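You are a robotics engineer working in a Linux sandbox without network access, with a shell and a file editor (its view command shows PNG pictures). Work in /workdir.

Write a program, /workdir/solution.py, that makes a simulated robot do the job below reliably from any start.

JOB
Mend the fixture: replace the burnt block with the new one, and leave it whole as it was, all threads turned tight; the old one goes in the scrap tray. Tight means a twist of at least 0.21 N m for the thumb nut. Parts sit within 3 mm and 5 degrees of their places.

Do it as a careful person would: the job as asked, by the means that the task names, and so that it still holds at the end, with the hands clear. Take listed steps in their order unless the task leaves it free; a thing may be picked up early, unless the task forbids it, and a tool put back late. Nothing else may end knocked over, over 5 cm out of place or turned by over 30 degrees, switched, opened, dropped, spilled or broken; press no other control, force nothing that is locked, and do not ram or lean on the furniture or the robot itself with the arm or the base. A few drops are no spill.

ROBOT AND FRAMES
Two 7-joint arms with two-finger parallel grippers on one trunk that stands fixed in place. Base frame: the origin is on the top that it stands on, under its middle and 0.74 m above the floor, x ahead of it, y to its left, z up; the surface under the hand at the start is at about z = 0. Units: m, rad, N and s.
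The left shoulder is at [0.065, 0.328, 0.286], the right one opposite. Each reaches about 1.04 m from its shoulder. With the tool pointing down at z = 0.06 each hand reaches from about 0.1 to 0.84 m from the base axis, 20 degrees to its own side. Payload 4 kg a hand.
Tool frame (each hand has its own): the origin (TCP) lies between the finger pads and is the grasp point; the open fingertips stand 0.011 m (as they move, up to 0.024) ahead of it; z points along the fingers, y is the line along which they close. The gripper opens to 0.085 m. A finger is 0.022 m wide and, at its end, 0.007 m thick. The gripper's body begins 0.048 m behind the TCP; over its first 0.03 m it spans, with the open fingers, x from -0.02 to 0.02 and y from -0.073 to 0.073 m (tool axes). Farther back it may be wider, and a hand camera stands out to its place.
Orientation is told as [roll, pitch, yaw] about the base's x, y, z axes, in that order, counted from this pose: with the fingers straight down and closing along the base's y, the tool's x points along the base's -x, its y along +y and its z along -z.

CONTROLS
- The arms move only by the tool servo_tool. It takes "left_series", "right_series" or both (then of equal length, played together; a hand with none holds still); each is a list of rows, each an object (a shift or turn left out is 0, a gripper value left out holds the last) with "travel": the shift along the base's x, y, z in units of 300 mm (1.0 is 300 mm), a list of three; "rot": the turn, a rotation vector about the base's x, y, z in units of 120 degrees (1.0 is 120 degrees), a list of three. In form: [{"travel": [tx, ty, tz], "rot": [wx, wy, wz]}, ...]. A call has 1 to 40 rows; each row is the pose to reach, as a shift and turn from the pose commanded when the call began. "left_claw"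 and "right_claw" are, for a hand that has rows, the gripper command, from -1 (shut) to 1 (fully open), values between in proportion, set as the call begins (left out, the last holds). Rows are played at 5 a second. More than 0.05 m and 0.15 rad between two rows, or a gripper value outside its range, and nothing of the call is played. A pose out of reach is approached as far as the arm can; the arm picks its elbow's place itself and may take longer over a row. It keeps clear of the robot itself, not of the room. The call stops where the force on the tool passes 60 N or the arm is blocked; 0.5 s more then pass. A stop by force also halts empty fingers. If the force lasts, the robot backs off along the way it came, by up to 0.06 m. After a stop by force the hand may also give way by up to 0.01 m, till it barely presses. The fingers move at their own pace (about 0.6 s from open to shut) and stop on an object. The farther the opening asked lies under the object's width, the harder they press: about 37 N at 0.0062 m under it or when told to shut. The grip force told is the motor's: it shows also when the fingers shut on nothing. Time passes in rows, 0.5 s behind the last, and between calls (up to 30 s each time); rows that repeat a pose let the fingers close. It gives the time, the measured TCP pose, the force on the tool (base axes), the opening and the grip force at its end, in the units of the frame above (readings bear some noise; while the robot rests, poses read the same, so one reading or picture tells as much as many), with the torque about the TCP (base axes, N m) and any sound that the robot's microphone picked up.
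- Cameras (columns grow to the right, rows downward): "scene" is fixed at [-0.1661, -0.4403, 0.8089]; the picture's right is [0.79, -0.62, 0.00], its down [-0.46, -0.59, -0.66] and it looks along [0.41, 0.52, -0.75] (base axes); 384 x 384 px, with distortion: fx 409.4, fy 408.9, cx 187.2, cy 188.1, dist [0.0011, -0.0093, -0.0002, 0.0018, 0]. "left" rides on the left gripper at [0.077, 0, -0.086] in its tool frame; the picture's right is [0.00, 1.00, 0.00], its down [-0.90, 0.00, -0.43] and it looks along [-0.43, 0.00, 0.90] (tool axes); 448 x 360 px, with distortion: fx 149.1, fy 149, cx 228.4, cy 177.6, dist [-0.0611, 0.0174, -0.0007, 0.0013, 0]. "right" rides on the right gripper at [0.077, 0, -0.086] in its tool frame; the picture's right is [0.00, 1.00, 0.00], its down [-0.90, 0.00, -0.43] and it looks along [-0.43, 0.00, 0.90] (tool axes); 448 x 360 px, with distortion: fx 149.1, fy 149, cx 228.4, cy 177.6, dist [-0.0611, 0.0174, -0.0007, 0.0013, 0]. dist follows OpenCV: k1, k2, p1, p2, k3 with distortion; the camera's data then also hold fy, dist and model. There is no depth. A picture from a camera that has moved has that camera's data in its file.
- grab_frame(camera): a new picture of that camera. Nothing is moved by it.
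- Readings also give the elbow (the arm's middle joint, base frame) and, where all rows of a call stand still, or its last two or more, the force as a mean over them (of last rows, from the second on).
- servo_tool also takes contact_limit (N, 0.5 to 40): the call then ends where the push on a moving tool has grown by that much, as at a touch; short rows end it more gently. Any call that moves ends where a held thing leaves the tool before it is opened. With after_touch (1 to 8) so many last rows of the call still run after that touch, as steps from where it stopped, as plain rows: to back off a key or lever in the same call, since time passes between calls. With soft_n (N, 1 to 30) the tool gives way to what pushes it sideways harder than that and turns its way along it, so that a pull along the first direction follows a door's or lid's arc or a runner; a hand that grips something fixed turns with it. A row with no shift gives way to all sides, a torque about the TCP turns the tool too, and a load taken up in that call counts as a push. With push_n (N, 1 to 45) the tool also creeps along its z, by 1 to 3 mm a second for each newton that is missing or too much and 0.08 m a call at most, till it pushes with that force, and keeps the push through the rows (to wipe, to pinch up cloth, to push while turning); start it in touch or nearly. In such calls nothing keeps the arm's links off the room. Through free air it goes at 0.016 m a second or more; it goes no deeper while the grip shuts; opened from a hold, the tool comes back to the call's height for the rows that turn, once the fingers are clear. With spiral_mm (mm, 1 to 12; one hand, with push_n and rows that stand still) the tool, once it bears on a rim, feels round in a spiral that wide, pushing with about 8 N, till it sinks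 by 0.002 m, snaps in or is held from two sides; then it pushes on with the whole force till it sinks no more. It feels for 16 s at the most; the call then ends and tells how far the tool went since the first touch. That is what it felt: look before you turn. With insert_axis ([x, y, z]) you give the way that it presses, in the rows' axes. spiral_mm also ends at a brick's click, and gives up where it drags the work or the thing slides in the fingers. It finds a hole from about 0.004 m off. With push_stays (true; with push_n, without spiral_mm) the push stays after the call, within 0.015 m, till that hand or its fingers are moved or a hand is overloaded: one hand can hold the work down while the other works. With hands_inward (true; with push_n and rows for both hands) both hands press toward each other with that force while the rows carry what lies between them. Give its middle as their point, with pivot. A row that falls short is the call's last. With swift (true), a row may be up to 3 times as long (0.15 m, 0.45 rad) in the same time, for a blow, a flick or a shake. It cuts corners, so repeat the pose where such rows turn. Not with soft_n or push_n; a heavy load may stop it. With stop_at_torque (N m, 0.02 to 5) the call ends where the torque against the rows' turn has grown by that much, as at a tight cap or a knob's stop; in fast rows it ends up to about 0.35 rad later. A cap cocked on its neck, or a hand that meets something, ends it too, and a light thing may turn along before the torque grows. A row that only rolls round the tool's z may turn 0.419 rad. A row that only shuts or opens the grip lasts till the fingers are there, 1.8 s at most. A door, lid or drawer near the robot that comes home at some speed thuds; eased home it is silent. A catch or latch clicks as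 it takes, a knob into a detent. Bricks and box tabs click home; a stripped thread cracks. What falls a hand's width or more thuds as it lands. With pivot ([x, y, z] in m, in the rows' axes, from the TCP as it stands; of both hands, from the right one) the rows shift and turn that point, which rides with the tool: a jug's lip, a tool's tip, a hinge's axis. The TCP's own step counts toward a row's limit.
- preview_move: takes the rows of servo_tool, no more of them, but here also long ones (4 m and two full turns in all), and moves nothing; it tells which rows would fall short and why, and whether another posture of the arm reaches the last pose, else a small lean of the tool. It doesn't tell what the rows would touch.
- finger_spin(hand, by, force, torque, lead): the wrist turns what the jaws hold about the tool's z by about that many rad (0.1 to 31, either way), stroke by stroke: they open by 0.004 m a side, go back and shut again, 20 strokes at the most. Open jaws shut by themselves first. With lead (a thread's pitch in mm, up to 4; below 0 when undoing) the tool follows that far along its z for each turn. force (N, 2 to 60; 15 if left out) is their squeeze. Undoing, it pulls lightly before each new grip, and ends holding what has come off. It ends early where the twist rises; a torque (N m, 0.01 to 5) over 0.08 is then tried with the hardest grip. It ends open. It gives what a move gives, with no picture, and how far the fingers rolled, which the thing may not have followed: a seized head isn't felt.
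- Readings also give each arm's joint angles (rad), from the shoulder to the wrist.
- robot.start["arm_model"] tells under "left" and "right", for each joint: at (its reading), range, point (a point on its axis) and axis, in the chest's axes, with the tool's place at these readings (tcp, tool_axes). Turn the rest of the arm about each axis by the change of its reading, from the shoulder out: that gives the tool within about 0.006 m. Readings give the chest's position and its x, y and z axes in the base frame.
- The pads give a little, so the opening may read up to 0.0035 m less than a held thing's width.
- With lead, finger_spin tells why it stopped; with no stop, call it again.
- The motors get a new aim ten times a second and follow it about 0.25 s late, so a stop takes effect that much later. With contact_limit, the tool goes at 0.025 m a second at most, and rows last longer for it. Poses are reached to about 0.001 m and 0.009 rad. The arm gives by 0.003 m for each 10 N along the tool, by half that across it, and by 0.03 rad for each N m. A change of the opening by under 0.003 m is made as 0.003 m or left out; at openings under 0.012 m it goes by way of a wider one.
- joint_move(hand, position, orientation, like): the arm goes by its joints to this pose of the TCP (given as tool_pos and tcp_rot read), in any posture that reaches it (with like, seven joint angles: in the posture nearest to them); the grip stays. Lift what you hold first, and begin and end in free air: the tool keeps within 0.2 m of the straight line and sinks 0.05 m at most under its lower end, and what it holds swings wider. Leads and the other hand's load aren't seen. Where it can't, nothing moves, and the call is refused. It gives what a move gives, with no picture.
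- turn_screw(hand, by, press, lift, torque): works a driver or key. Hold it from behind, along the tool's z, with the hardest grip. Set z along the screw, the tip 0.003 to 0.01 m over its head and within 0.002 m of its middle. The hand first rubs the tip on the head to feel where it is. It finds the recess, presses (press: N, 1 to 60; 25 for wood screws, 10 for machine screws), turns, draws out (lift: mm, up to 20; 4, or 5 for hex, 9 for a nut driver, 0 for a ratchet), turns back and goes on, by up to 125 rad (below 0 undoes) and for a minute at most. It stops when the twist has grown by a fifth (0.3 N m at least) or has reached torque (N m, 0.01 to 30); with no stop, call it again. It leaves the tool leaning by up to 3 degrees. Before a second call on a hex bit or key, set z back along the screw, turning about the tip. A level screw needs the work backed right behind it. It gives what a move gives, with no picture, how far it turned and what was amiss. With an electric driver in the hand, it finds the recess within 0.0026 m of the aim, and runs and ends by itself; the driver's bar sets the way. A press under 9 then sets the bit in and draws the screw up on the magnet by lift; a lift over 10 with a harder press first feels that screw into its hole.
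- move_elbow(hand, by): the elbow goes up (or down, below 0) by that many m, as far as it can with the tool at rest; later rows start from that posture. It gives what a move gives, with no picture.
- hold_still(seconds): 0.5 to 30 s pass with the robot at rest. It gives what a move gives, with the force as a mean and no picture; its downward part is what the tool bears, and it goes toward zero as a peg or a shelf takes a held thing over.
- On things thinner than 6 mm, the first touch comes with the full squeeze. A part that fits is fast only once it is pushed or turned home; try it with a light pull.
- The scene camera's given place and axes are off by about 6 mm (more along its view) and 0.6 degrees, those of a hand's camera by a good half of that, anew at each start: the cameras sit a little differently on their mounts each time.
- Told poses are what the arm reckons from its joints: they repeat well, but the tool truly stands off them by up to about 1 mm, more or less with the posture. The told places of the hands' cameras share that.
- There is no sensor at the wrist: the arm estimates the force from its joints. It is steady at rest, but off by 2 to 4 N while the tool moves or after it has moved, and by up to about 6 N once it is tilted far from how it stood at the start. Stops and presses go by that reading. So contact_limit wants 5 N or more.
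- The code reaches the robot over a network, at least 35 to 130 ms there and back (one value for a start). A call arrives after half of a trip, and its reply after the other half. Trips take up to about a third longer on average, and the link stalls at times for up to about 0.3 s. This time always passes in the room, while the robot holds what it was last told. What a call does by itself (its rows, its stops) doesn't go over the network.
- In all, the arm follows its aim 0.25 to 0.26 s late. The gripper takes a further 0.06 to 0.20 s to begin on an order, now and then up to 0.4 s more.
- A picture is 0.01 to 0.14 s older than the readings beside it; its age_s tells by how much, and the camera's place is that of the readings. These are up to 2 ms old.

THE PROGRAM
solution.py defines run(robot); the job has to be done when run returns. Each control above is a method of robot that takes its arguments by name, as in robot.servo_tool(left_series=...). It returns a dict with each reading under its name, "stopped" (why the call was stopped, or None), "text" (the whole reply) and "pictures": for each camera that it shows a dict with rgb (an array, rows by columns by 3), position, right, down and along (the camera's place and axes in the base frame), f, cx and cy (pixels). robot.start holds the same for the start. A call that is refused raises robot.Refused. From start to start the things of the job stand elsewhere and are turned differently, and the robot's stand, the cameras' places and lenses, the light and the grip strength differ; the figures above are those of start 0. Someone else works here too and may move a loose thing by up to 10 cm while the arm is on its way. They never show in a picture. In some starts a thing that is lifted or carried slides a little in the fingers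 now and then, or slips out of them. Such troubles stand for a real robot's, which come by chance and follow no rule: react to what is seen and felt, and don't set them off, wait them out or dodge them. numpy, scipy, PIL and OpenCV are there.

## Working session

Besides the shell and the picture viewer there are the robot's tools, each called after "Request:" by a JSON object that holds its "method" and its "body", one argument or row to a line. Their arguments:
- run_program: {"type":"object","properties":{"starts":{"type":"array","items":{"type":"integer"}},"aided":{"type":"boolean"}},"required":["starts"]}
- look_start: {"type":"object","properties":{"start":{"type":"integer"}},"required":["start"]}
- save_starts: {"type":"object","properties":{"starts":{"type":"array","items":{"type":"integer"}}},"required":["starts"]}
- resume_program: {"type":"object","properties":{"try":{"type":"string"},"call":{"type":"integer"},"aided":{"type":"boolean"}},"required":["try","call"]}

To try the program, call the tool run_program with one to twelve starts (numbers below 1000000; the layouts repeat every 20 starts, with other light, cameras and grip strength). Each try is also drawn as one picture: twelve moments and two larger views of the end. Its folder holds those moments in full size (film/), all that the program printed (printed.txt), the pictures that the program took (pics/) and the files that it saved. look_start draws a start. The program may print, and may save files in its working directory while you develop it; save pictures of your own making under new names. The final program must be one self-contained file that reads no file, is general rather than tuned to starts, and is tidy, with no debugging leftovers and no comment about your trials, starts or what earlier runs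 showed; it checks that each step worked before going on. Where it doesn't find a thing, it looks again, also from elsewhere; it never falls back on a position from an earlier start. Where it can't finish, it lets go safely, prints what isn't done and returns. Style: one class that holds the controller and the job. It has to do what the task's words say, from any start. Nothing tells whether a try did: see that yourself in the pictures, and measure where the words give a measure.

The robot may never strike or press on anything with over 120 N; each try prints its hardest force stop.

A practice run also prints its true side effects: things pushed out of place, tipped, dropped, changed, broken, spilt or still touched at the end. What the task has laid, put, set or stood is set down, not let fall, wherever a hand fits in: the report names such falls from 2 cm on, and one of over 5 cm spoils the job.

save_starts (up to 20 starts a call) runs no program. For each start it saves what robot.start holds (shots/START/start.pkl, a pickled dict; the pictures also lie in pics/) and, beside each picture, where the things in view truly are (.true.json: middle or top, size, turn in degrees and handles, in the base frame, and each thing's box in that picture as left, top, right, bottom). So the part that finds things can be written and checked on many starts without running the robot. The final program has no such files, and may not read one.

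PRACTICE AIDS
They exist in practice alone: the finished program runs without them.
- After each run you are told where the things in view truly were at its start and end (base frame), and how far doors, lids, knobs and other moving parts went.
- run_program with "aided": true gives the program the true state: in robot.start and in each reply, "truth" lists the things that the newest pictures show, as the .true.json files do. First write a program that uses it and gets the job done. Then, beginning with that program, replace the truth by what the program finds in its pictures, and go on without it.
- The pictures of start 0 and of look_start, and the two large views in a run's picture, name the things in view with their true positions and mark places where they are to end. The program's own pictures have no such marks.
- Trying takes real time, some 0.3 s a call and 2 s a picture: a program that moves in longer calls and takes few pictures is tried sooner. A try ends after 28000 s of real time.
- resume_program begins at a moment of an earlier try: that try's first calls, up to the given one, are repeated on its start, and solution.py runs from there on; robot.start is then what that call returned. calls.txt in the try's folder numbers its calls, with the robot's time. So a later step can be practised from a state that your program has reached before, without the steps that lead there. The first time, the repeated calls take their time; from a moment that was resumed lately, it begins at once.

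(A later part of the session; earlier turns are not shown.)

```bash
cd /workdir && sed -n 900,1400p solution.py
```

```text
    def look(self):
        """A view from the hand's camera, placed by the same readings as the hand's moves are."""
        picture, bracket = self.robot.grab_frame(camera=self.hand)['pictures'][self.hand], self.brackets[self.hand]
        tool = camera_frame(picture) @ np.linalg.inv(bracket)
        tool[:3, 3] = self.measured()[:3]
        view = make_view(picture, tool @ bracket, tool, self.gap())
        place_camera(view, view.told @ self.camera_error)
        if self.fixture is not None:
            self.note_mat(view)
        return view

    def note_mat(self, view):
        mat = cv2.erode(view.colours['mat'] * view.open, brush(3))
        self.mat_seen |= (from_above(view, mat, 0) > 0.8) & WORK_AREA

    def find_fixture(self):
        """Looks over the table with all cameras, then measures the likeliest place from near by."""
        for hand in SIDES:
            self.hand = hand
            self.move(at_height(self.aim, CLEAR_HEIGHT))
        views = []
        for x, y, twist in ((0.25, 0.24, 0), (0.34, 0.18, 1.2), (0.3, 0.3, -1.2)):
            for hand in sorted(SIDES, key=lambda hand: self.aims[hand][1] * SIDES[hand]):
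                self.hand = hand
                self.move(np.array([x, y * SIDES[hand], CLEAR_HEIGHT, twist * SIDES[hand] - np.pi, 0, 0]))
                views.append(self.look())
            picture = self.robot.grab_frame(camera='scene')['pictures']['scene']
            views.append(make_view(picture, camera_frame(picture)))
            guess = self.guess_fixture(views)
            working, idle = ('right', 'left') if guess[1, 3] > 0 else ('left', 'right')
            self.hand = idle
            place = (0.25, 0.62 * SIDES[idle], CLEAR_HEIGHT + 0.03)
            self.move(np.r_[place, self.neutral_yaw(place), 0, 0])
            self.hand = working
            self.good_posture = self.aim, self.reading[working + '_joint angles']
            if self.measure_fixture(guess):
                return
            self.move(at_height(self.aim, CLEAR_HEIGHT))
        raise RuntimeError('the fixture is not to be seen')

    @staticmethod
    def guess_fixture(views):
        """The place where something of the base's size stands on the mat, with brass over both studs."""
        def seen(colour, z):
            return np.max([from_above(view, view.colours[colour] * view.open, z) for view in views], 0)

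        mat, red, brass = seen('mat', 0.005), seen('red', 0.02), cv2.dilate(seen('brass', 0.09), brush(5))
        offsets = np.stack(np.meshgrid(np.arange(-56, 57), np.arange(-56, 57)), -1) * CELL
        best = (-np.inf, None)
        for yaw in np.arange(36) * np.pi / 36:
            local = np.abs(offsets @ frame(turn=(0, 0, yaw))[:2, :2])
            outside = (local - BASE_SIZE / 2).max(-1)
            inner, rim = outside < 0, (outside > 0) & (outside < 0.02)
            nuts = np.linalg.norm(local - (STUDS[1], 0), axis=-1) < 0.014
            score = sum(cv2.filter2D(layer, -1, (mask / mask.sum()).astype(np.float32))
                        for layer, mask in ((mat, rim), (-mat - red, inner), (brass * 0.5, nuts)))
            if score.max() > best[0]:
                best = (score.max(), frame((*MAP.reshape(-1, 2)[score.argmax()], 0), (0, 0, yaw)))
        return best[1]

    def measure_fixture(self, guess):
        """Fits the fixture's place and the camera's seat on the hand together, to views from all round."""
        whole = BASE + [solid for part in self.stack[1:] for solid in shifted(part.kind.solids, part.seat)]
        views = []
        rounds = ([(0, OVERVIEW_HEIGHT, 0)], [(0, 0.2, twist) for twist in (0, 2.2, -2.2)],
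                  [(STUDS[0], TRAVEL_HEIGHT, twist) for twist in (-2.1, 0, 2.1)]
                  + [(STUDS[1], TRAVEL_HEIGHT, twist) for twist in (2.1, 0, -2.1)])
        for search, vantages in zip((9, 7, 0), rounds):
            for along, z, twist in vantages:
                place = self.off_posts(apply(guess, (along, 0, z)))
                if self.travel(np.r_[place, self.neutral_yaw(place) + twist, 0, 0]):
                    views.append(self.look())
            x, support = fit_edges(views, whole, lambda v: guess @ frame((v[0], v[1], 0), (0, 0, v[2])),
                                   [0.01, 0.01, 0.1] + [0.004] * 3 + [0.008] * 3, search,
                                   camera_of=lambda v, view: view.told @ self.camera_error @ frame(v[3:6], v[6:]))
            if support.mean() < GOOD_FIT:
                self.camera_error = np.eye(4)
                return False
            guess = guess @ frame((x[0], x[1], 0), (0, 0, x[2]))
            self.camera_error = self.camera_error @ frame(x[3:6], x[6:])
        self.fixture = guess
        for part in self.stack:
            part.pose = self.seat_of(part)
        for view in views:
            self.note_mat(view)
        return True

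    def survey_table(self):
        """Maps the free mat from above, and finds the tray and the new block on it."""
        views = [self.overview(number) for number in range(3)]
        for part in (self.tray, self.new):
            self.search(part, self.fixture[:3, 3], views[:2])

    def overview(self, number):
        """Looks down from high up, from another place for each number."""
        x, y, twist = ((0.24, -0.1, 0), (0.3, 0.08, -0.6), (0.4, 0.1, 0.6), (0.3, 0.0, 2.2),
                       (0.24, -0.2, -2.0))[number % 5]
        place = (x, y * SIDES[self.hand], OVERVIEW_HEIGHT)
        self.travel(np.r_[place, self.neutral_yaw(place) + twist * SIDES[self.hand], 0, 0])
        return self.look()

    def find(self, part):
        """Looks at the part's last known place, and searches for it if it is not there."""
        place = middle(part.kind, part.pose)
        self.go_to_see(place, 0)
        view = self.look()
        if not self.confirm(part, view):
            self.search(part, place, [view])
        elif (part.misses or part.state == 'lost') and not self.is_seated(part):
            self.examine(part, middle(part.kind, part.pose), part.misses % 2)

    def search(self, part, near, views):
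        """Examines the likeliest patches of the part's colour; then looks over the table anew, and farther."""
        for number in range(6):
            within = np.inf if part.pose is None else 0.2 + 0.08 * number
            places = self.patches(part, near, within, views or [self.overview(number - 1)])
            if any(self.examine(part, place, number) for place in places[:2 + number // 2]):
                return
            views = []
        raise RuntimeError(f'the {part.name} is not to be seen')

    def examine(self, part, place, number):
        """Looks at the place from three sides; tells whether the part is there. Later rounds ask less."""
        views = [self.look() for turn in (0, 1.6, -3.2) if self.go_to_see(place, turn * (-1) ** number)]
        fit = self.detect(part, views, place) if len(views) > 1 else None
        if fit and fit.score > part.kind.sure - 0.03 * number:
            part.pose = righted(part.kind, fit.pose)
            return True
        return False

    def go_to_see(self, place, turn):
        """Brings the camera over the place; with a turn, it looks from another side."""
        self.rise()
        if not turn and np.linalg.norm(self.aim[:2] - place[:2]) < 0.03 and self.aim[2] < 0.2 \
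                and np.linalg.norm(self.aim[4:]) < 0.3:
            return True
        shifts = [(0, 0)] + [far * direction(k * np.pi / 4) for far in (0.06, 0.12) for k in range(8)]
        options, obstacles = [], self.obstacles()
        for k, shift, z in product(range(-3, 5), shifts, (TRAVEL_HEIGHT, 0.2, 0.26)):
            pose = np.r_[place[:2] + shift, z, self.yaw_at(place) + turn + k * np.pi / 4, 0, 0]
            x, y, depth = apply(np.linalg.inv(tool_frame(pose) @ self.brackets[self.hand]), place)
            if abs(x) < 0.7 * depth and -0.6 * depth < y < 0.08 * depth and crowding(pose, 0.04, obstacles) < 0.1:
                options.append((0.3 * abs(k) * bool(turn) + 5 * np.hypot(*shift) + 8 * z, pose, 0.04))
        try:
            return self.travel(self.choose(options, 'look')[0])
        except RuntimeError:
            return False

    def things(self, without=()):
        """Solids and frames of all that is known to be there."""
        parts = [p for p in (*self.stack, self.new, self.tray)
                 if p.pose is not None and not any(p is other for other in without)]
        return [(BASE, self.fixture)] + [(p.kind.solids, self.held_pose() if p is self.held else p.pose)
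                                         for p in parts]

    def fit_part(self, part, views, guess, spread, search, axes=np.eye(4)):
        """Fits the part from a guess, within a spread of shifts and turns in these axes.

        The fit's score tells how well edges and colour agree, its weight how much of the pictures it explains.
        """
        kind, others = part.kind, self.things([part])
        pivot = axes.copy()
        pivot[:3, 3] = middle(kind, guess)
        local = np.linalg.inv(pivot) @ guess
        with_sides = kind is SLEEVE or kind is not TRAY and len(views) > 1 or guess[2, 2] < 0.9
        x, support = fit_edges(views, kind.solids, lambda v: pivot @ frame(v[:3], v[3:]) @ local, spread, search,
                               others, with_sides)
        pose = pivot @ frame(x[:3], x[3:]) @ local
        above = [hull for hull in hulls_of(others) if hull[:, 2].min() > middle(kind, pose)[2]]
        shows_pad = kind is BAR and pose[2, 2] < -0.5
        body, colour = hulls_of([(kind.solids, pose)])[int(shows_pad)], 'red' if shows_pad else kind.colour
        areas = np.array([silhouette(view, [body]) * view.open * (1 - silhouette(view, above)) for view in views])
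        coloured = (areas * [view.colours[colour] for view in views]).sum() / (areas.sum() + 10)
        likely = ramp(coloured, 0.08, 0.3) * (span(kind, pose)[0] > -0.004)
        return Record(pose=pose, score=likely * support.mean(), weight=likely * (support - 0.2).sum())

    def seats_near(self, part, pose):
        """The frames that the part can have on its studs or in its seat, if this one is over them."""
        if part is self.tray or np.linalg.norm((pose - self.seat_of(part))[:2, 3]) > 0.012:
            return []
        heights = (part.seat[2], *(THREAD_START,) * (part.kind is NUT), *part.kind.catches)
        return [self.seat_of(part, z) for z in heights]

    def confirm(self, part, view):
        """Tells whether the view shows the part as it was last known, on its studs, or the other side up."""
        kind, seats, best = part.kind, self.seats_near(part, part.pose), 0
        other_side_up = settled(kind, overturned(kind, part.pose), span(kind, part.pose)[0])
        for guess in (part.pose, *(seats or [other_side_up] * (kind is NUT or kind is PLATE))):
            fit = self.fit_part(part, [view], guess, AT_REST, 1 if seats else 4)
            is_near = np.linalg.norm((fit.pose - guess)[:3, 3]) < (0.0025 if seats else 0.012)
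            if is_near and fit.score > GOOD_FIT and fit.score * fit.weight > 1.3 * best:
                part.pose, best = fit.pose, fit.score * fit.weight
        return best > 0

    def detect(self, part, views, place):
        """The best fit of the part near the place, of all the ways that it can lie."""
        def side_up(fit):
            return tuple(np.round(0.72 * fit.pose[2, :3]))

        def weight(fit):
            corners = apply(fit.pose, np.concatenate([solid.corners for solid in kind.solids]))
            is_borne = (corners[:, 2] - near_heights[cells(corners)]).min() < 0.012
            return fit.weight * is_borne

        kind, rng = part.kind, np.random.default_rng(0)
        rewards, ground = [self.reward(part, view) for view in views], self.ground(part, 0.01)
        near_heights = cv2.dilate(self.heights([part]), brush(int(kind.size[0] / CELL)))
        turns = [frame(turn=(0, 0, quarters * np.pi / 2)) @ frame(turn=rest)
                 for rest in kind.rests for quarters in range(2 if rest in (UPRIGHT, OVERTURNED) else 4)]
        guesses = [frame(place - middle(kind, turned)) @ turned for turned in turns]
        guesses += [cover(views, rewards, ground, kind, guess) for guess in guesses]
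        fits = [self.fit_part(part, views, settled(kind, guess, 0), AT_REST, 3) for guess in guesses]
        for _ in range(4):
            fits += [self.fit_part(part, views, guess, ANYHOW, 2) for guess in guesses]
            fits = [max(alike, key=weight) for _, alike in groupby(sorted(fits, key=side_up), key=side_up)]
            fits = sorted(fits, key=weight, reverse=True)[:3]
            guesses = [jogged(kind, fit.pose, *rng.normal(size=(2, 3)) * [[0.003], [0.2]]) for fit in fits * 3]
            guesses += [settled(kind, fit.pose, span(kind, fit.pose)[0]) for fit in fits]
            guesses += [overturned(kind, fits[0].pose)]
        resting = [self.fit_part(part, views, guess, AT_REST, 2) for fit in fits
                   for guess in self.seats_near(part, fit.pose) + [settled(kind, fit.pose, z) for z in FLOORS]
                   if abs(middle(kind, guess)[2] - middle(kind, fit.pose)[2]) < 0.006]
        return max([fit for fit in resting if weight(fit) > 0.85 * weight(fits[0])] or fits, key=weight)

    def reward(self, part, view):
        """Above 0 where the view has a small patch of the part's colour that nothing known explains."""
        rivals = ('brass',) if part.kind.colour in ('brass', 'brown') else ('pale', 'red', 'pale and red')
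        unlike = [other for other in (*self.stack, self.new, self.tray) if other.kind.colour not in rivals]
        known = silhouette(view, hulls_of(self.things([part, *unlike]))[1:])
        coloured = view.colours[part.kind.colour]
        reward = (2 * coloured - 1 - cv2.blur(coloured, (61, 61))) * (1 - cv2.dilate(known, brush(3))) * view.open
        return cv2.GaussianBlur(reward, (0, 0), 1)

    def ground(self, part, margin):
        """A map of where the part can lie: on mat that has been seen, on known things, or this far beside them."""
        heights = self.heights([])
        distances = distance_from((self.mat_seen | (heights > 0)) & (heights < 0.095))
        off_column = np.linalg.norm(MAP - self.shoulder()[:2], axis=-1) > 0.1
        return (distances < margin + part.kind.size[1] * (part.pose is None)) & off_column & WORK_AREA

    def patches(self, part, near, within, views):
        """Places of the part's colour with an open way from the fixture, the clearest and nearest first."""
        def has_open_way(place):
            way = np.linspace(self.fixture[:2, 3], place, int(np.linalg.norm(place - self.fixture[:2, 3]) / CELL))
            blocked = obstacles[cells(way)] * (np.linalg.norm(way - place, axis=1) > width * (part.pose is None))
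            return blocked.sum() * CELL < 0.05

        level, width, obstacles = 0.02, part.kind.size[1], self.obstacles()
        seen = np.max([from_above(view, np.maximum(self.reward(part, view), 0), level) for view in views], 0)
        fine, broad = (cv2.GaussianBlur(seen, (0, 0), size * width / CELL) for size in (0.3, 0.9))
        strength = (fine - broad) * self.ground(part, 0.02) * (np.linalg.norm(MAP - near[:2], axis=-1) < within)
        peaks = (strength > 0.08) & (strength == cv2.dilate(strength, brush(int(part.kind.size[0] / CELL) + 8)))
        places = MAP[peaks]
        order = np.argsort(np.linalg.norm(places - near[:2], axis=1) - strength[peaks])
        return [np.r_[place, level] for place in places[order] if has_open_way(place)]

    # ------------------------------------------------------------ room to work in

    def heights(self, without):
        """A map of the heights of all known things, and of the robot's posts."""
        heights = np.zeros(MAP.shape[:2], np.float32)
        posts = (POSTS, np.diag([1, -SIDES[self.hand], 1, 1]))
        for hull in sorted(hulls_of([posts, *self.things(without)]), key=lambda hull: hull[:, 2].max()):
            outline = cv2.convexHull(np.round((hull[:, :2] - MAP_CORNER) / CELL * 16).astype(np.int32))
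            cv2.fillConvexPoly(heights, outline, float(hull[:, 2].max()), shift=4)
        return heights

    def obstacles(self):
        """A map of what is neither mat nor known, and too broad to be a lead; it may be tall."""
        known = distance_from(self.heights([self.held]) > 0) < 0.025
        return cv2.morphologyEx((~self.mat_seen & ~known).astype(np.uint8), cv2.MORPH_OPEN, brush(13))

    def free_spots(self, part):
        """Spots of bare mat near the fixture that leave room for the hand: cost, place and the tool's yaws."""
        heights = self.heights([part])
        used = ~self.mat_seen | (heights > 0)
        for hull in self.taken_spots:
            used[cells(hull)] = True
        bare, room = distance_from(used), distance_from(self.obstacles())
        places = MAP[::4, ::4].reshape(-1, 2)
        reach = np.linalg.norm(places - self.shoulder()[:2], axis=1)
        places = places[(reach > 0.28) & (reach < 0.6) & (places[:, 0] > 0)]
        way = np.min([room[cells(places + share * (self.fixture[:2, 3] - places))] for share in (0, 0.25, 0.5)], 0)
        common = (np.linalg.norm(places - self.fixture[:2, 3], axis=1) + 6 * np.maximum(0, 0.11 - room[cells(places)])
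                  + 6 * np.maximum(0, 0.07 - way) + 6 * np.linalg.norm(self.off_posts(places, 0.05) - places, axis=1)
                  + 6 * np.maximum(0, 0.09 - distance_from(heights > 0.04)[cells(places)]))
        length, width = part.kind.size[:2]
        for along in heading(self.fixture[:, 0]) + np.arange(1 if length < 0.1 else 4) * np.pi / 4:
            ends = [places + k * direction(along) * (length - width) / 2 for k in np.linspace(-1, 1, 5)]
            margin = np.min([bare[cells(end)] for end in ends], 0) - width / 2
            costs = np.where(margin > 0.012, common + 12 * np.maximum(0, 0.035 - margin), np.inf)
            yaws = self.yaw_for(part, along) + np.arange(0, 2 * np.pi, np.pi / 4 if length < 0.1 else np.pi)
            for _ in range(6):
                if np.isfinite(costs.min()):
                    spot = places[costs.argmin()]
                    yield 4 * costs.min(), spot, yaws
                    costs[np.linalg.norm(places - spot, axis=1) < 0.03] = np.inf

    def spot_is_free(self, part, pose):
        """Looks whether the mat is still bare where the held part is to lie."""
        view = self.look()
        footprint = np.zeros(MAP.shape[:2], np.uint8)
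        corners = np.concatenate(hulls_of([(part.kind.solids, pose)]))
        cv2.fillConvexPoly(footprint, cv2.convexHull(np.stack(cells(corners)[::-1], 1).astype(np.int32)), 1)
        shown = view.open * (1 - cv2.dilate(silhouette(view, hulls_of(self.things())), brush(15)))
        covered = (from_above(view, shown * (1 - view.colours['mat']), 0) > 0.7) & (distance_from(footprint) < 0.008)
        if covered.sum() > 6:
            self.taken_spots.append(MAP[covered | (footprint > 0)])
        return covered.sum() <= 6

    def off_posts(self, places, spare=0.0):
        """Moves places or poses away from the robot's posts till the hand can turn freely there."""
        places = np.array(places, float)
        for (x, y), radius in ROUND_POSTS:
            away = places[..., :2] - (x, -y * SIDES[self.hand])
            places[..., :2] += away * np.maximum(0, (radius + spare) / np.linalg.norm(away, axis=-1)[..., None] - 1)
        return places

    def choose(self, options, purpose, target=None):
        """Of (cost, pose, width in the fingers), the best at which the hand is clear and that the arm reaches."""
        heights, obstacles = self.heights([target, self.held]), self.obstacles()
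        round_studs = np.maximum(heights, cv2.dilate(heights * (np.abs(heights - 0.065) < 0.03), brush(27)))
        room, ranked = distance_from(obstacles), []
        for cost, pose, width in options:
            wrist, lean = apply(tool_frame(pose), (0, 0, -WRIST_BEHIND_TCP)), np.hypot(*pose[4:])
            twist = wrap(pose[3] - self.neutral_yaw(pose))
            pose[3] = self.neutral_yaw(pose) + twist
            if (abs(twist) < WRIST_SWING + 0.1 - 0.9 * lean and self.suits_arm(pose[:3], wrist)
                    and is_clear(pose, width, round_studs if lean > 0.3 else heights)):
                effort = 0.1 * abs(twist) + 0.1 * abs(pose[3] - self.aim[3])
                risk = 20 * crowding(pose, width, obstacles) + 50 * lean * max(0, 0.1 - room[cells(wrist)])
                ranked.append((cost + effort + risk, pose, width))
        for _, pose, width in sorted(ranked, key=lambda option: option[0])[:30]:
            if self.can_reach(pose):
                return pose, width
        raise RuntimeError(f'there is no room to {purpose}')

    # ------------------------------------------------------------ the arm

    @property
    def aim(self):
        """The pose that the hand in use was last told to take."""
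        return self.aims[self.hand]

    @aim.setter
    def aim(self, pose):
        self.aims[self.hand] = np.array(pose, float)

    def shoulder(self):
        return SHOULDER * (1, SIDES[self.hand], 1)

    def neutral_yaw(self, place):
        """The tool's yaw at this place with the wrist in the middle of its range."""
        return heading(place[:2] - self.shoulder()[:2]) - np.pi

    def yaw_at(self, place):
        """The tool's yaw at this place with the wrist as it is."""
        return self.neutral_yaw(place) + self.aim[3] - self.neutral_yaw(self.aim)

    def suits_arm(self, tcp, wrist):
        """Tells whether the arm has the wrist in easy reach, and bent enough that it cannot flip over."""
        arm, hand = wrist - self.shoulder(), tcp - wrist
        reach = np.linalg.norm(arm)
        if not 0.25 < reach < 0.73:
            return False
        forearm = np.arccos(-arm[2] / reach) - np.arccos((FOREARM ** 2 + reach ** 2 - UPPER_ARM ** 2)
                                                         / (2 * FOREARM * reach))
        return forearm - np.arctan2(hand[:2] @ direction(heading(arm)), -hand[2]) > 0.08

    def gap(self):
        return self.reading[self.hand + '_finger_gap']

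    def measured(self):
        turn = Rotation.from_euler('xyz', self.reading[self.hand + '_tcp_rot']).as_rotvec()
        pose = tool_pose(frame(self.reading[self.hand + '_tool_pos'], turn) @ tool_frame(np.zeros(6)))
        wound = self.neutral_yaw(pose) + self.wrist_angle()
        pose[3] = wound + wrap(pose[3] - wound)
        return pose

    def wrist_angle(self):
        return -SIDES[self.hand] * self.reading[self.hand + '_joint angles'][6]

    def regain_posture(self):
        """A far lean can leave the arm twisted, so that the wrist runs out of turn; this sets it right, high up."""
        self.rise()
        self.move(self.off_posts(np.r_[self.aim[:4], 0, 0]) if np.hypot(*self.aim[4:]) > 0.01 else self.aim)
        if abs(self.aim[3] - self.neutral_yaw(self.aim) - self.wrist_angle()) > 1.3:
            pose, angles = self.good_posture
            self.travel(pose)
            for lean in (0, 0.5, 1):
                tilt = Rotation.from_rotvec((*lean * direction(self.neutral_yaw(pose) + np.pi / 2), 0))
                turn = (tilt * Rotation.from_rotvec((0, 0, pose[3]))).as_euler('xyz')
                with suppress(self.robot.Refused):
                    self.reading = self.robot.joint_move(hand=self.hand, position=pose[:3].tolist(),
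                                                         orientation=turn.tolist(), like=list(angles))
                    break
            self.aim = self.measured()
            self.move(np.r_[self.aim[:4], 0, 0])

    def lag(self):
        """How far the tool stands above its aim, as it does when it bears on something."""
        return self.measured()[2] - self.aim[2]

    def rows(self, poses):
        start, rows, last = tool_frame(self.aim)[:3, :3], [], np.zeros(3)
        for pose in poses:
            turn = Rotation.from_matrix(tool_frame(pose)[:3, :3] @ start.T).as_rotvec()
            axis = turn if np.linalg.norm(turn) > 1e-6 else last
            full_turn = axis * 2 * np.pi / max(np.linalg.norm(axis), 1e-9)
            last = min((turn + k * full_turn for k in (0, -1, 1)), key=lambda v: np.linalg.norm(v - last))
            rows.append({'travel': ((pose[:3] - self.aim[:3]) / 0.3).tolist(),
                         'rot': (last / np.radians(120)).tolist()})
        return {self.hand + '_series': rows}

    def route(self, pose):
        """Waypoints from here to over the pose, clear of the fixture and round the robot's posts."""
        start, over = (at_height(end, max(end[2], TRAVEL_HEIGHT)) for end in (self.aim, pose))
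        way = np.linspace(start, over, 5)
        way[1:, 2] = way[:, 2].max()
        return [start, *self.off_posts(way), way[-1], over] if np.abs(over - start).max() > 0.02 else [start, over]

    def can_reach(self, pose):
        return 'every row is in reach' in self.robot.preview_move(**self.rows([*self.route(pose), pose]))['text']

    def play(self, poses, gap=None, guard=None):
        """Runs the tool through the poses; tells whether it got to the last with what it held."""
        order, held = self.rows(poses), self.held
        if gap is not None:
            order[self.hand + '_claw'] = float(np.clip(gap / 0.085 * 2 - 1, -1, 1))
        if guard:
            order['contact_limit'] = guard
        self.reading = self.robot.servo_tool(**order)
        arrived = not self.reading['stopped'] and 'out of reach' not in self.reading['text']
        self.aim = poses[-1] if arrived else self.measured()
        if held and self.gap() < held.width - 0.005:
            self.note_loss(held)
        return arrived and self.held is held

    def move(self, *goals, gap=None, step=0.045, guard=None):
        """Moves the tool straight from goal to goal; tells whether it got to the last."""
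        path = []
        for start, goal in zip((self.aim, *goals), goals):
            shift, turn = np.linalg.norm((goal - start)[:3]), abs(goal[3] - start[3])
            only_rolls = shift < 0.004 and np.abs(np.r_[(goal - start)[:2], goal[4:], start[4:]]).max() < 1e-6
            turn = turn / 0.4 if only_rolls else (turn + np.linalg.norm((goal - start)[4:])) / 0.14
            path += list(np.linspace(start, goal, int(np.ceil(max(shift / step, turn) - 1e-5)) + 1)[1:])
        if not path:
            return gap is None or self.play([self.aim], gap)
        pieces = np.array_split(path, len(path) // 39 + 1)
        return all(self.play([*piece, piece[-1]], gap, guard) for piece in pieces)

    def rise(self):
        if self.aim[2] < TRAVEL_HEIGHT - 0.002:
            self.move(at_height(self.aim, TRAVEL_HEIGHT), step=0.03)

    def travel(self, pose, gap=None):
        """Goes to stand over the pose, and makes up for what the arm has lost on the way."""
        self.rise()
        route = self.route(pose)
        if not self.move(*route, gap=gap):
            return False
        error = self.measured() - self.aim
        if np.abs(error[:3]).max() > 0.0012:
            self.aim += 0.75 * error
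        return self.move(route[-1])

    def settle(self, pose):
        """Goes to the pose and takes out what the arm falls short by."""
        self.move(pose, step=0.006, guard=8)
        self.aim = self.measured()
        self.move(pose)

    def lower(self, pose, step=0.003):
        """Lowers the tool gently to this pose; tells whether it got there without bearing on anything."""
        held = self.held
        for _ in range(4):
            if self.move(pose, step=step, guard=8):
                return self.lag() < PRESS / 2
            if self.held is not held:
                return False
            self.move(at_height(self.aim, self.aim[2] - 0.0024))
            if self.lag() > 0.0012 or np.hypot(*(self.measured() - self.aim)[4:]) > 0.015:
                return False
        return False

    def open_to(self, gap):
        self.play([self.aim], gap)

    def close_on(self, width, squeeze=0.0075):
        """Shuts the fingers; tells whether they stopped on something this wide."""
        self.play([self.aim], width - squeeze)
        return width - min(squeeze - 0.001, 0.005) < self.gap() < width + 0.004


def run(robot):
    Mender(robot).run()
```

```bash
cd /workdir && cat > /tmp/sheet.py <<'EOF'
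import sys, glob, os, json, numpy as np, cv2
run, lo, hi, out = sys.argv[1], int(sys.argv[2]), int(sys.argv[3]), sys.argv[4]
step = int(sys.argv[5]) if len(sys.argv) > 5 else 1
times = {int(l.split()[0]): l.split()[1] for l in open(f'runs/{run}/calls.txt') if l.split() and l.split()[0].isdigit()}
fs = [f for f in sorted(glob.glob(f'runs/{run}/pics/*.png')) if 'scene' not in f and lo <= int(os.path.basename(f).split('_')[0]) <= hi][::step]
print(len(fs))
tiles = []
for f in fs:
    im = cv2.imread(f)[20:250, 110:340]
    im = cv2.resize(im, (180, 180), interpolation=cv2.INTER_AREA)
    n = int(os.path.basename(f).split('_')[0])
    cv2.putText(im, f'{n}', (2, 13), 0, 0.45, (0, 255, 255), 1)
    tiles.append(im)
while len(tiles) % 9: tiles.append(np.zeros_like(tiles[0]))
cv2.imwrite(out, np.vstack([np.hstack(tiles[i:i+9]) for i in range(0, len(tiles), 9)]))
EOF
ls runs/035_start169/pics/*.png | xargs -n1 basename | tr '\n' ' ' | cut -c1-2500; python /tmp/sheet.py 035_start169 300 900 /tmp/s169.png
```

```text
000_left.png 000_right.png 000_scene.png 005_right.png 008_left.png 009_scene.png 013_right.png 015_right.png 018_right.png 020_right.png 023_right.png 025_right.png 028_right.png 030_right.png 032_right.png 035_right.png 037_right.png 040_right.png 042_right.png 046_right.png 049_right.png 053_right.png 057_right.png 060_right.png 065_right.png 069_right.png 122_right.png 128_right.png 132_right.png 179_right.png 180_right.png 183_right.png 187_right.png 191_right.png 199_right.png 205_right.png 208_right.png 217_right.png 224_right.png 228_right.png 236_right.png 243_right.png 246_right.png 254_right.png 262_right.png 265_right.png 274_right.png 281_right.png 284_right.png 293_right.png 302_right.png 303_right.png 306_right.png 310_right.png 319_right.png 326_right.png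 336_right.png 351_right.png 358_right.png 362_right.png 371_right.png 378_right.png 388_right.png 402_right.png 410_right.png 414_right.png 421_right.png 424_right.png 427_right.png 430_right.png 435_right.png 442_right.png 454_right.png 458_right.png 465_right.png 477_right.png 478_right.png 482_right.png 485_right.png 489_right.png 496_right.png 508_right.png 512_right.png 520_right.png 529_right.png 539_right.png 552_right.png 560_right.png 564_right.png 570_right.png 571_right.png 574_right.png 577_right.png 581_right.png 588_right.png 598_right.png 602_right.png 610_right.png 618_right.png 621_right.png 625_right.png 634_right.png 645_right.png 648_right.png 652_right.png 660_right.png 674_right.png 677_right.png 681_right.png 689_right.png 706_right.png 709_right.png 713_right.png 721_right.png 731_right.png 738_right.png 742_right.png 750_right.png 758_right.png 761_right.png 765_right.png 767_right.png 768_right.png 771_right.png 774_right.png 779_right.png 788_right.png 801_right.png 802_right.png 805_right.png 808_right.png 819_right.png 826_right.png 864_right.png 867_right.png 871_right.png 879_right.png 886_right.png 924_right.png 927_right.png 930_right.png 933_right.png 936_right.png 937_right.png 
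88
```

View /tmp/s169.png

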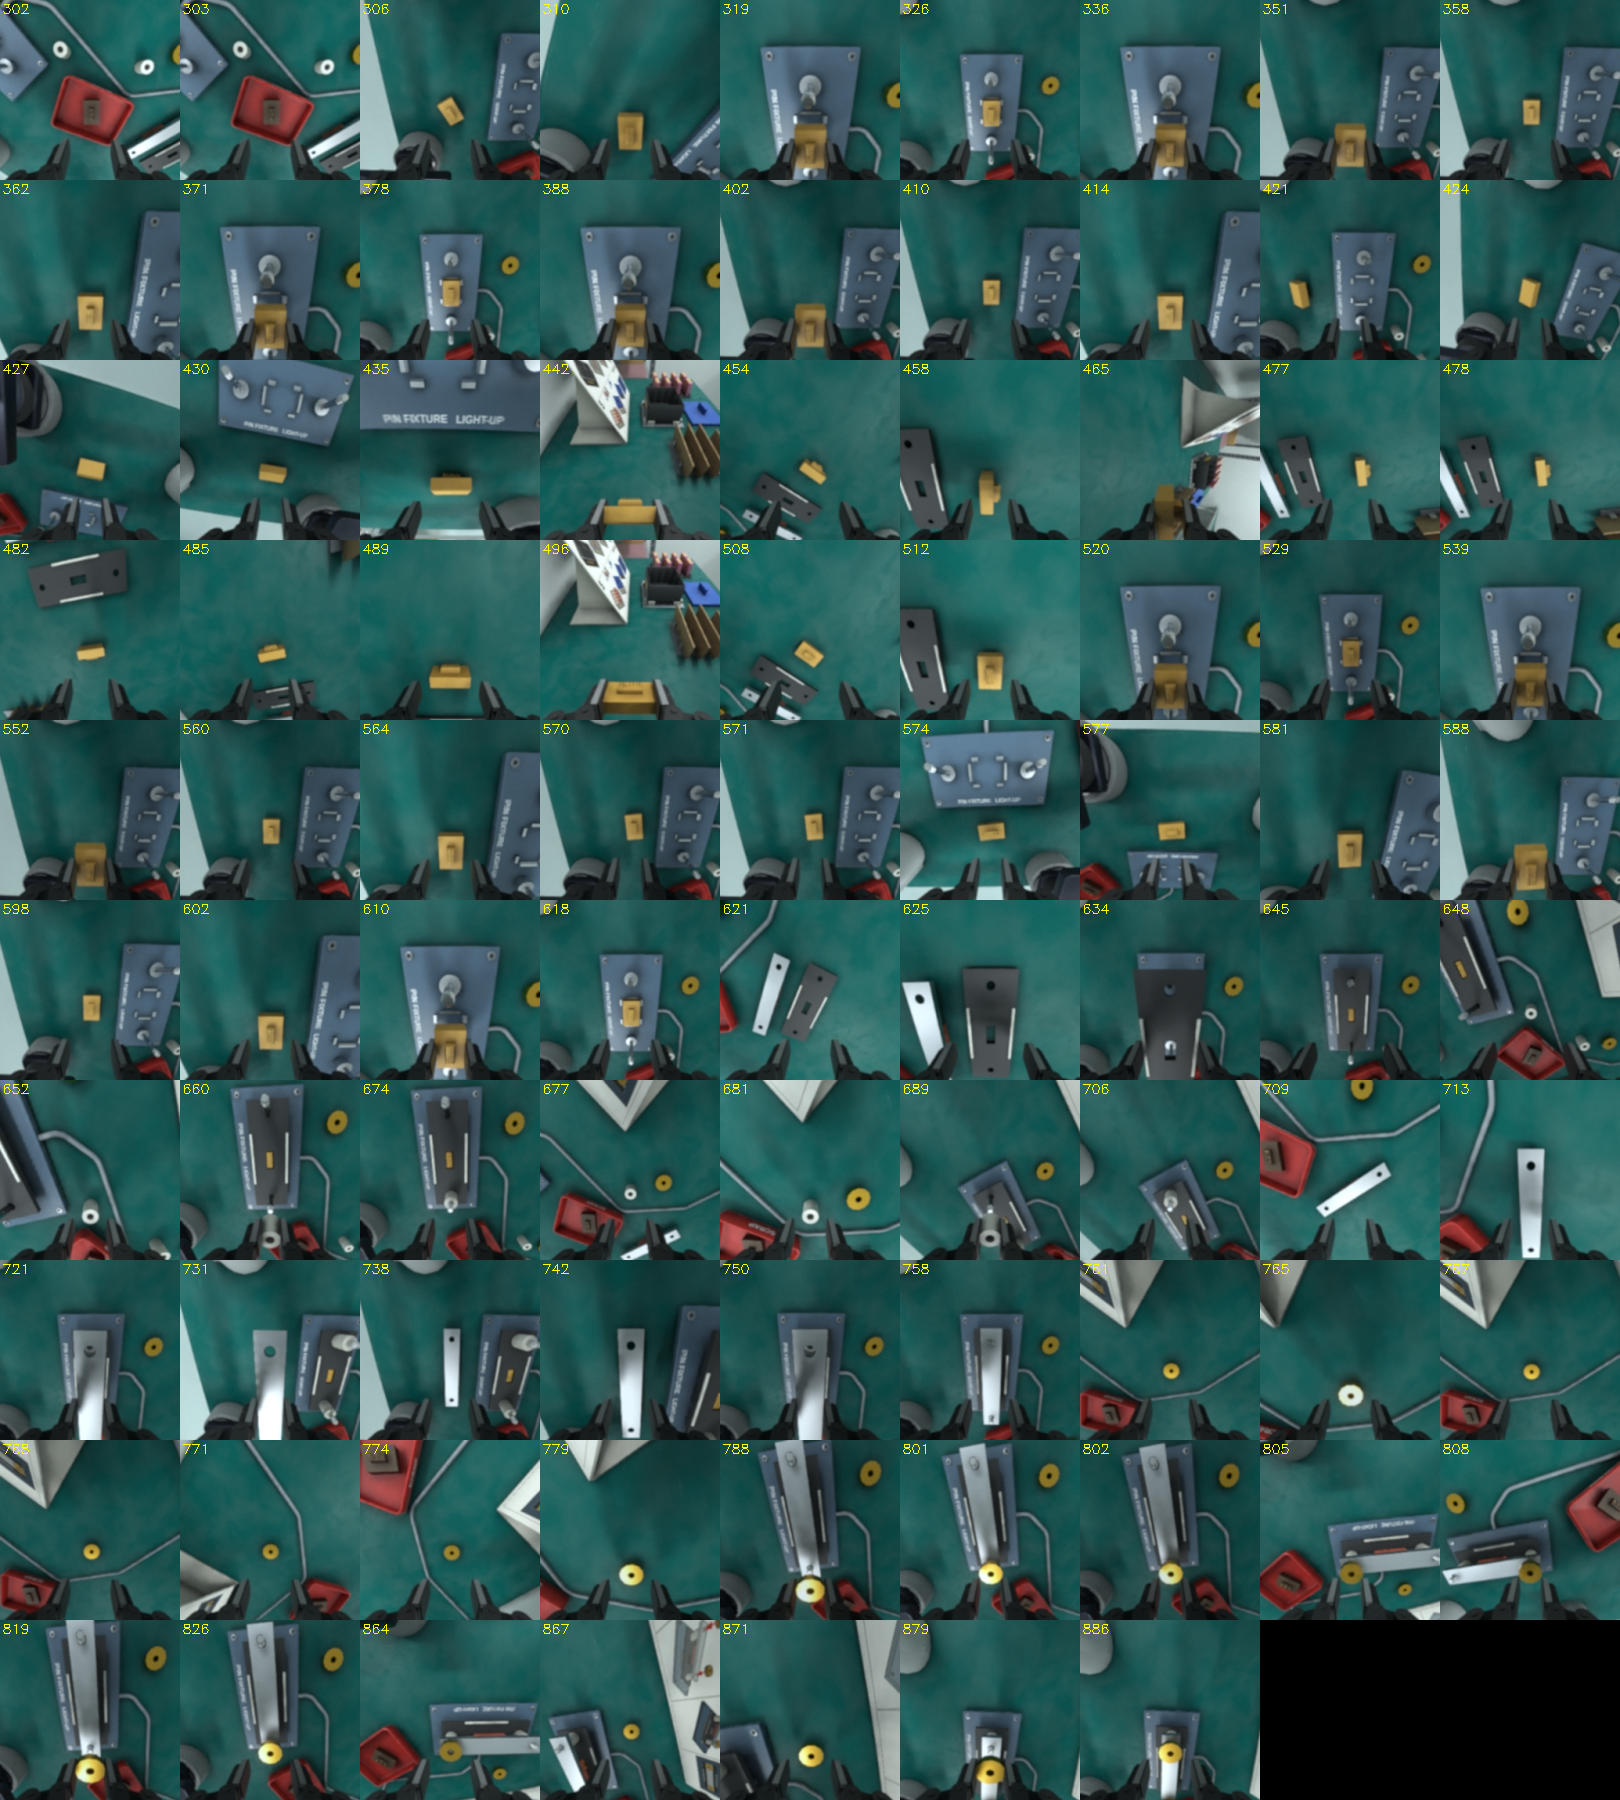

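```bash
cd /workdir && cat > /tmp/big.py <<'EOF'
import sys, glob, numpy as np, cv2
run, out = sys.argv[1], sys.argv[2]
x0,x1,y0,y1 = map(int, sys.argv[3].split(','))
tiles=[]
for n in sys.argv[4:]:
    f=[f for f in glob.glob(f'runs/{run}/pics/{int(n):03d}_*.png') if 'scene' not in f][0]
    im=cv2.imread(f)[y0:y1,x0:x1]
    im=cv2.resize(im,None,fx=400/(x1-x0),fy=400/(x1-x0),interpolation=cv2.INTER_CUBIC)
    cv2.putText(im,n,(2,16),0,0.6,(0,255,255),1); tiles.append(im)
while len(tiles)%4: tiles.append(np.zeros_like(tiles[0]))
cv2.imwrite(out,np.vstack([np.hstack(tiles[i:i+4]) for i in range(0,len(tiles),4)]))
EOF
python /tmp/big.py 035_start169 /tmp/b.png 178,278,115,245 326 378 529 618 319 336 371 388 520 539 610; cat dev/build.sh; ls dev; sed -n 1,80p dev/x_log.py 2>/dev/null
```

```text
#!/bin/bash
cd /workdir; cat src/mend.py dev/hooks.py $@ > solution.py; python -c "import solution" && wc -l src/mend.py
base.py
build.sh
cases.py
collect.py
colstat.py
ed.py
ev.sh
hooks.py
mend_027.py
mend_030.py
mend_031.py
mend_033.py
mend_035.py
mont.py
mv.sh
off.py
short.py
sum.py
t_cal.py
t_col.py
t_det.py
t_dim.py
t_dim2.py
t_dim3.py
t_first.py
t_flip.py
t_guess.py
t_m.py
t_model.py
t_model2.py
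t_pool.py
t_rule.py
t_wb.py
vis.py
x_drop.py
x_park.py
x_slip.py
x_tight.py
```

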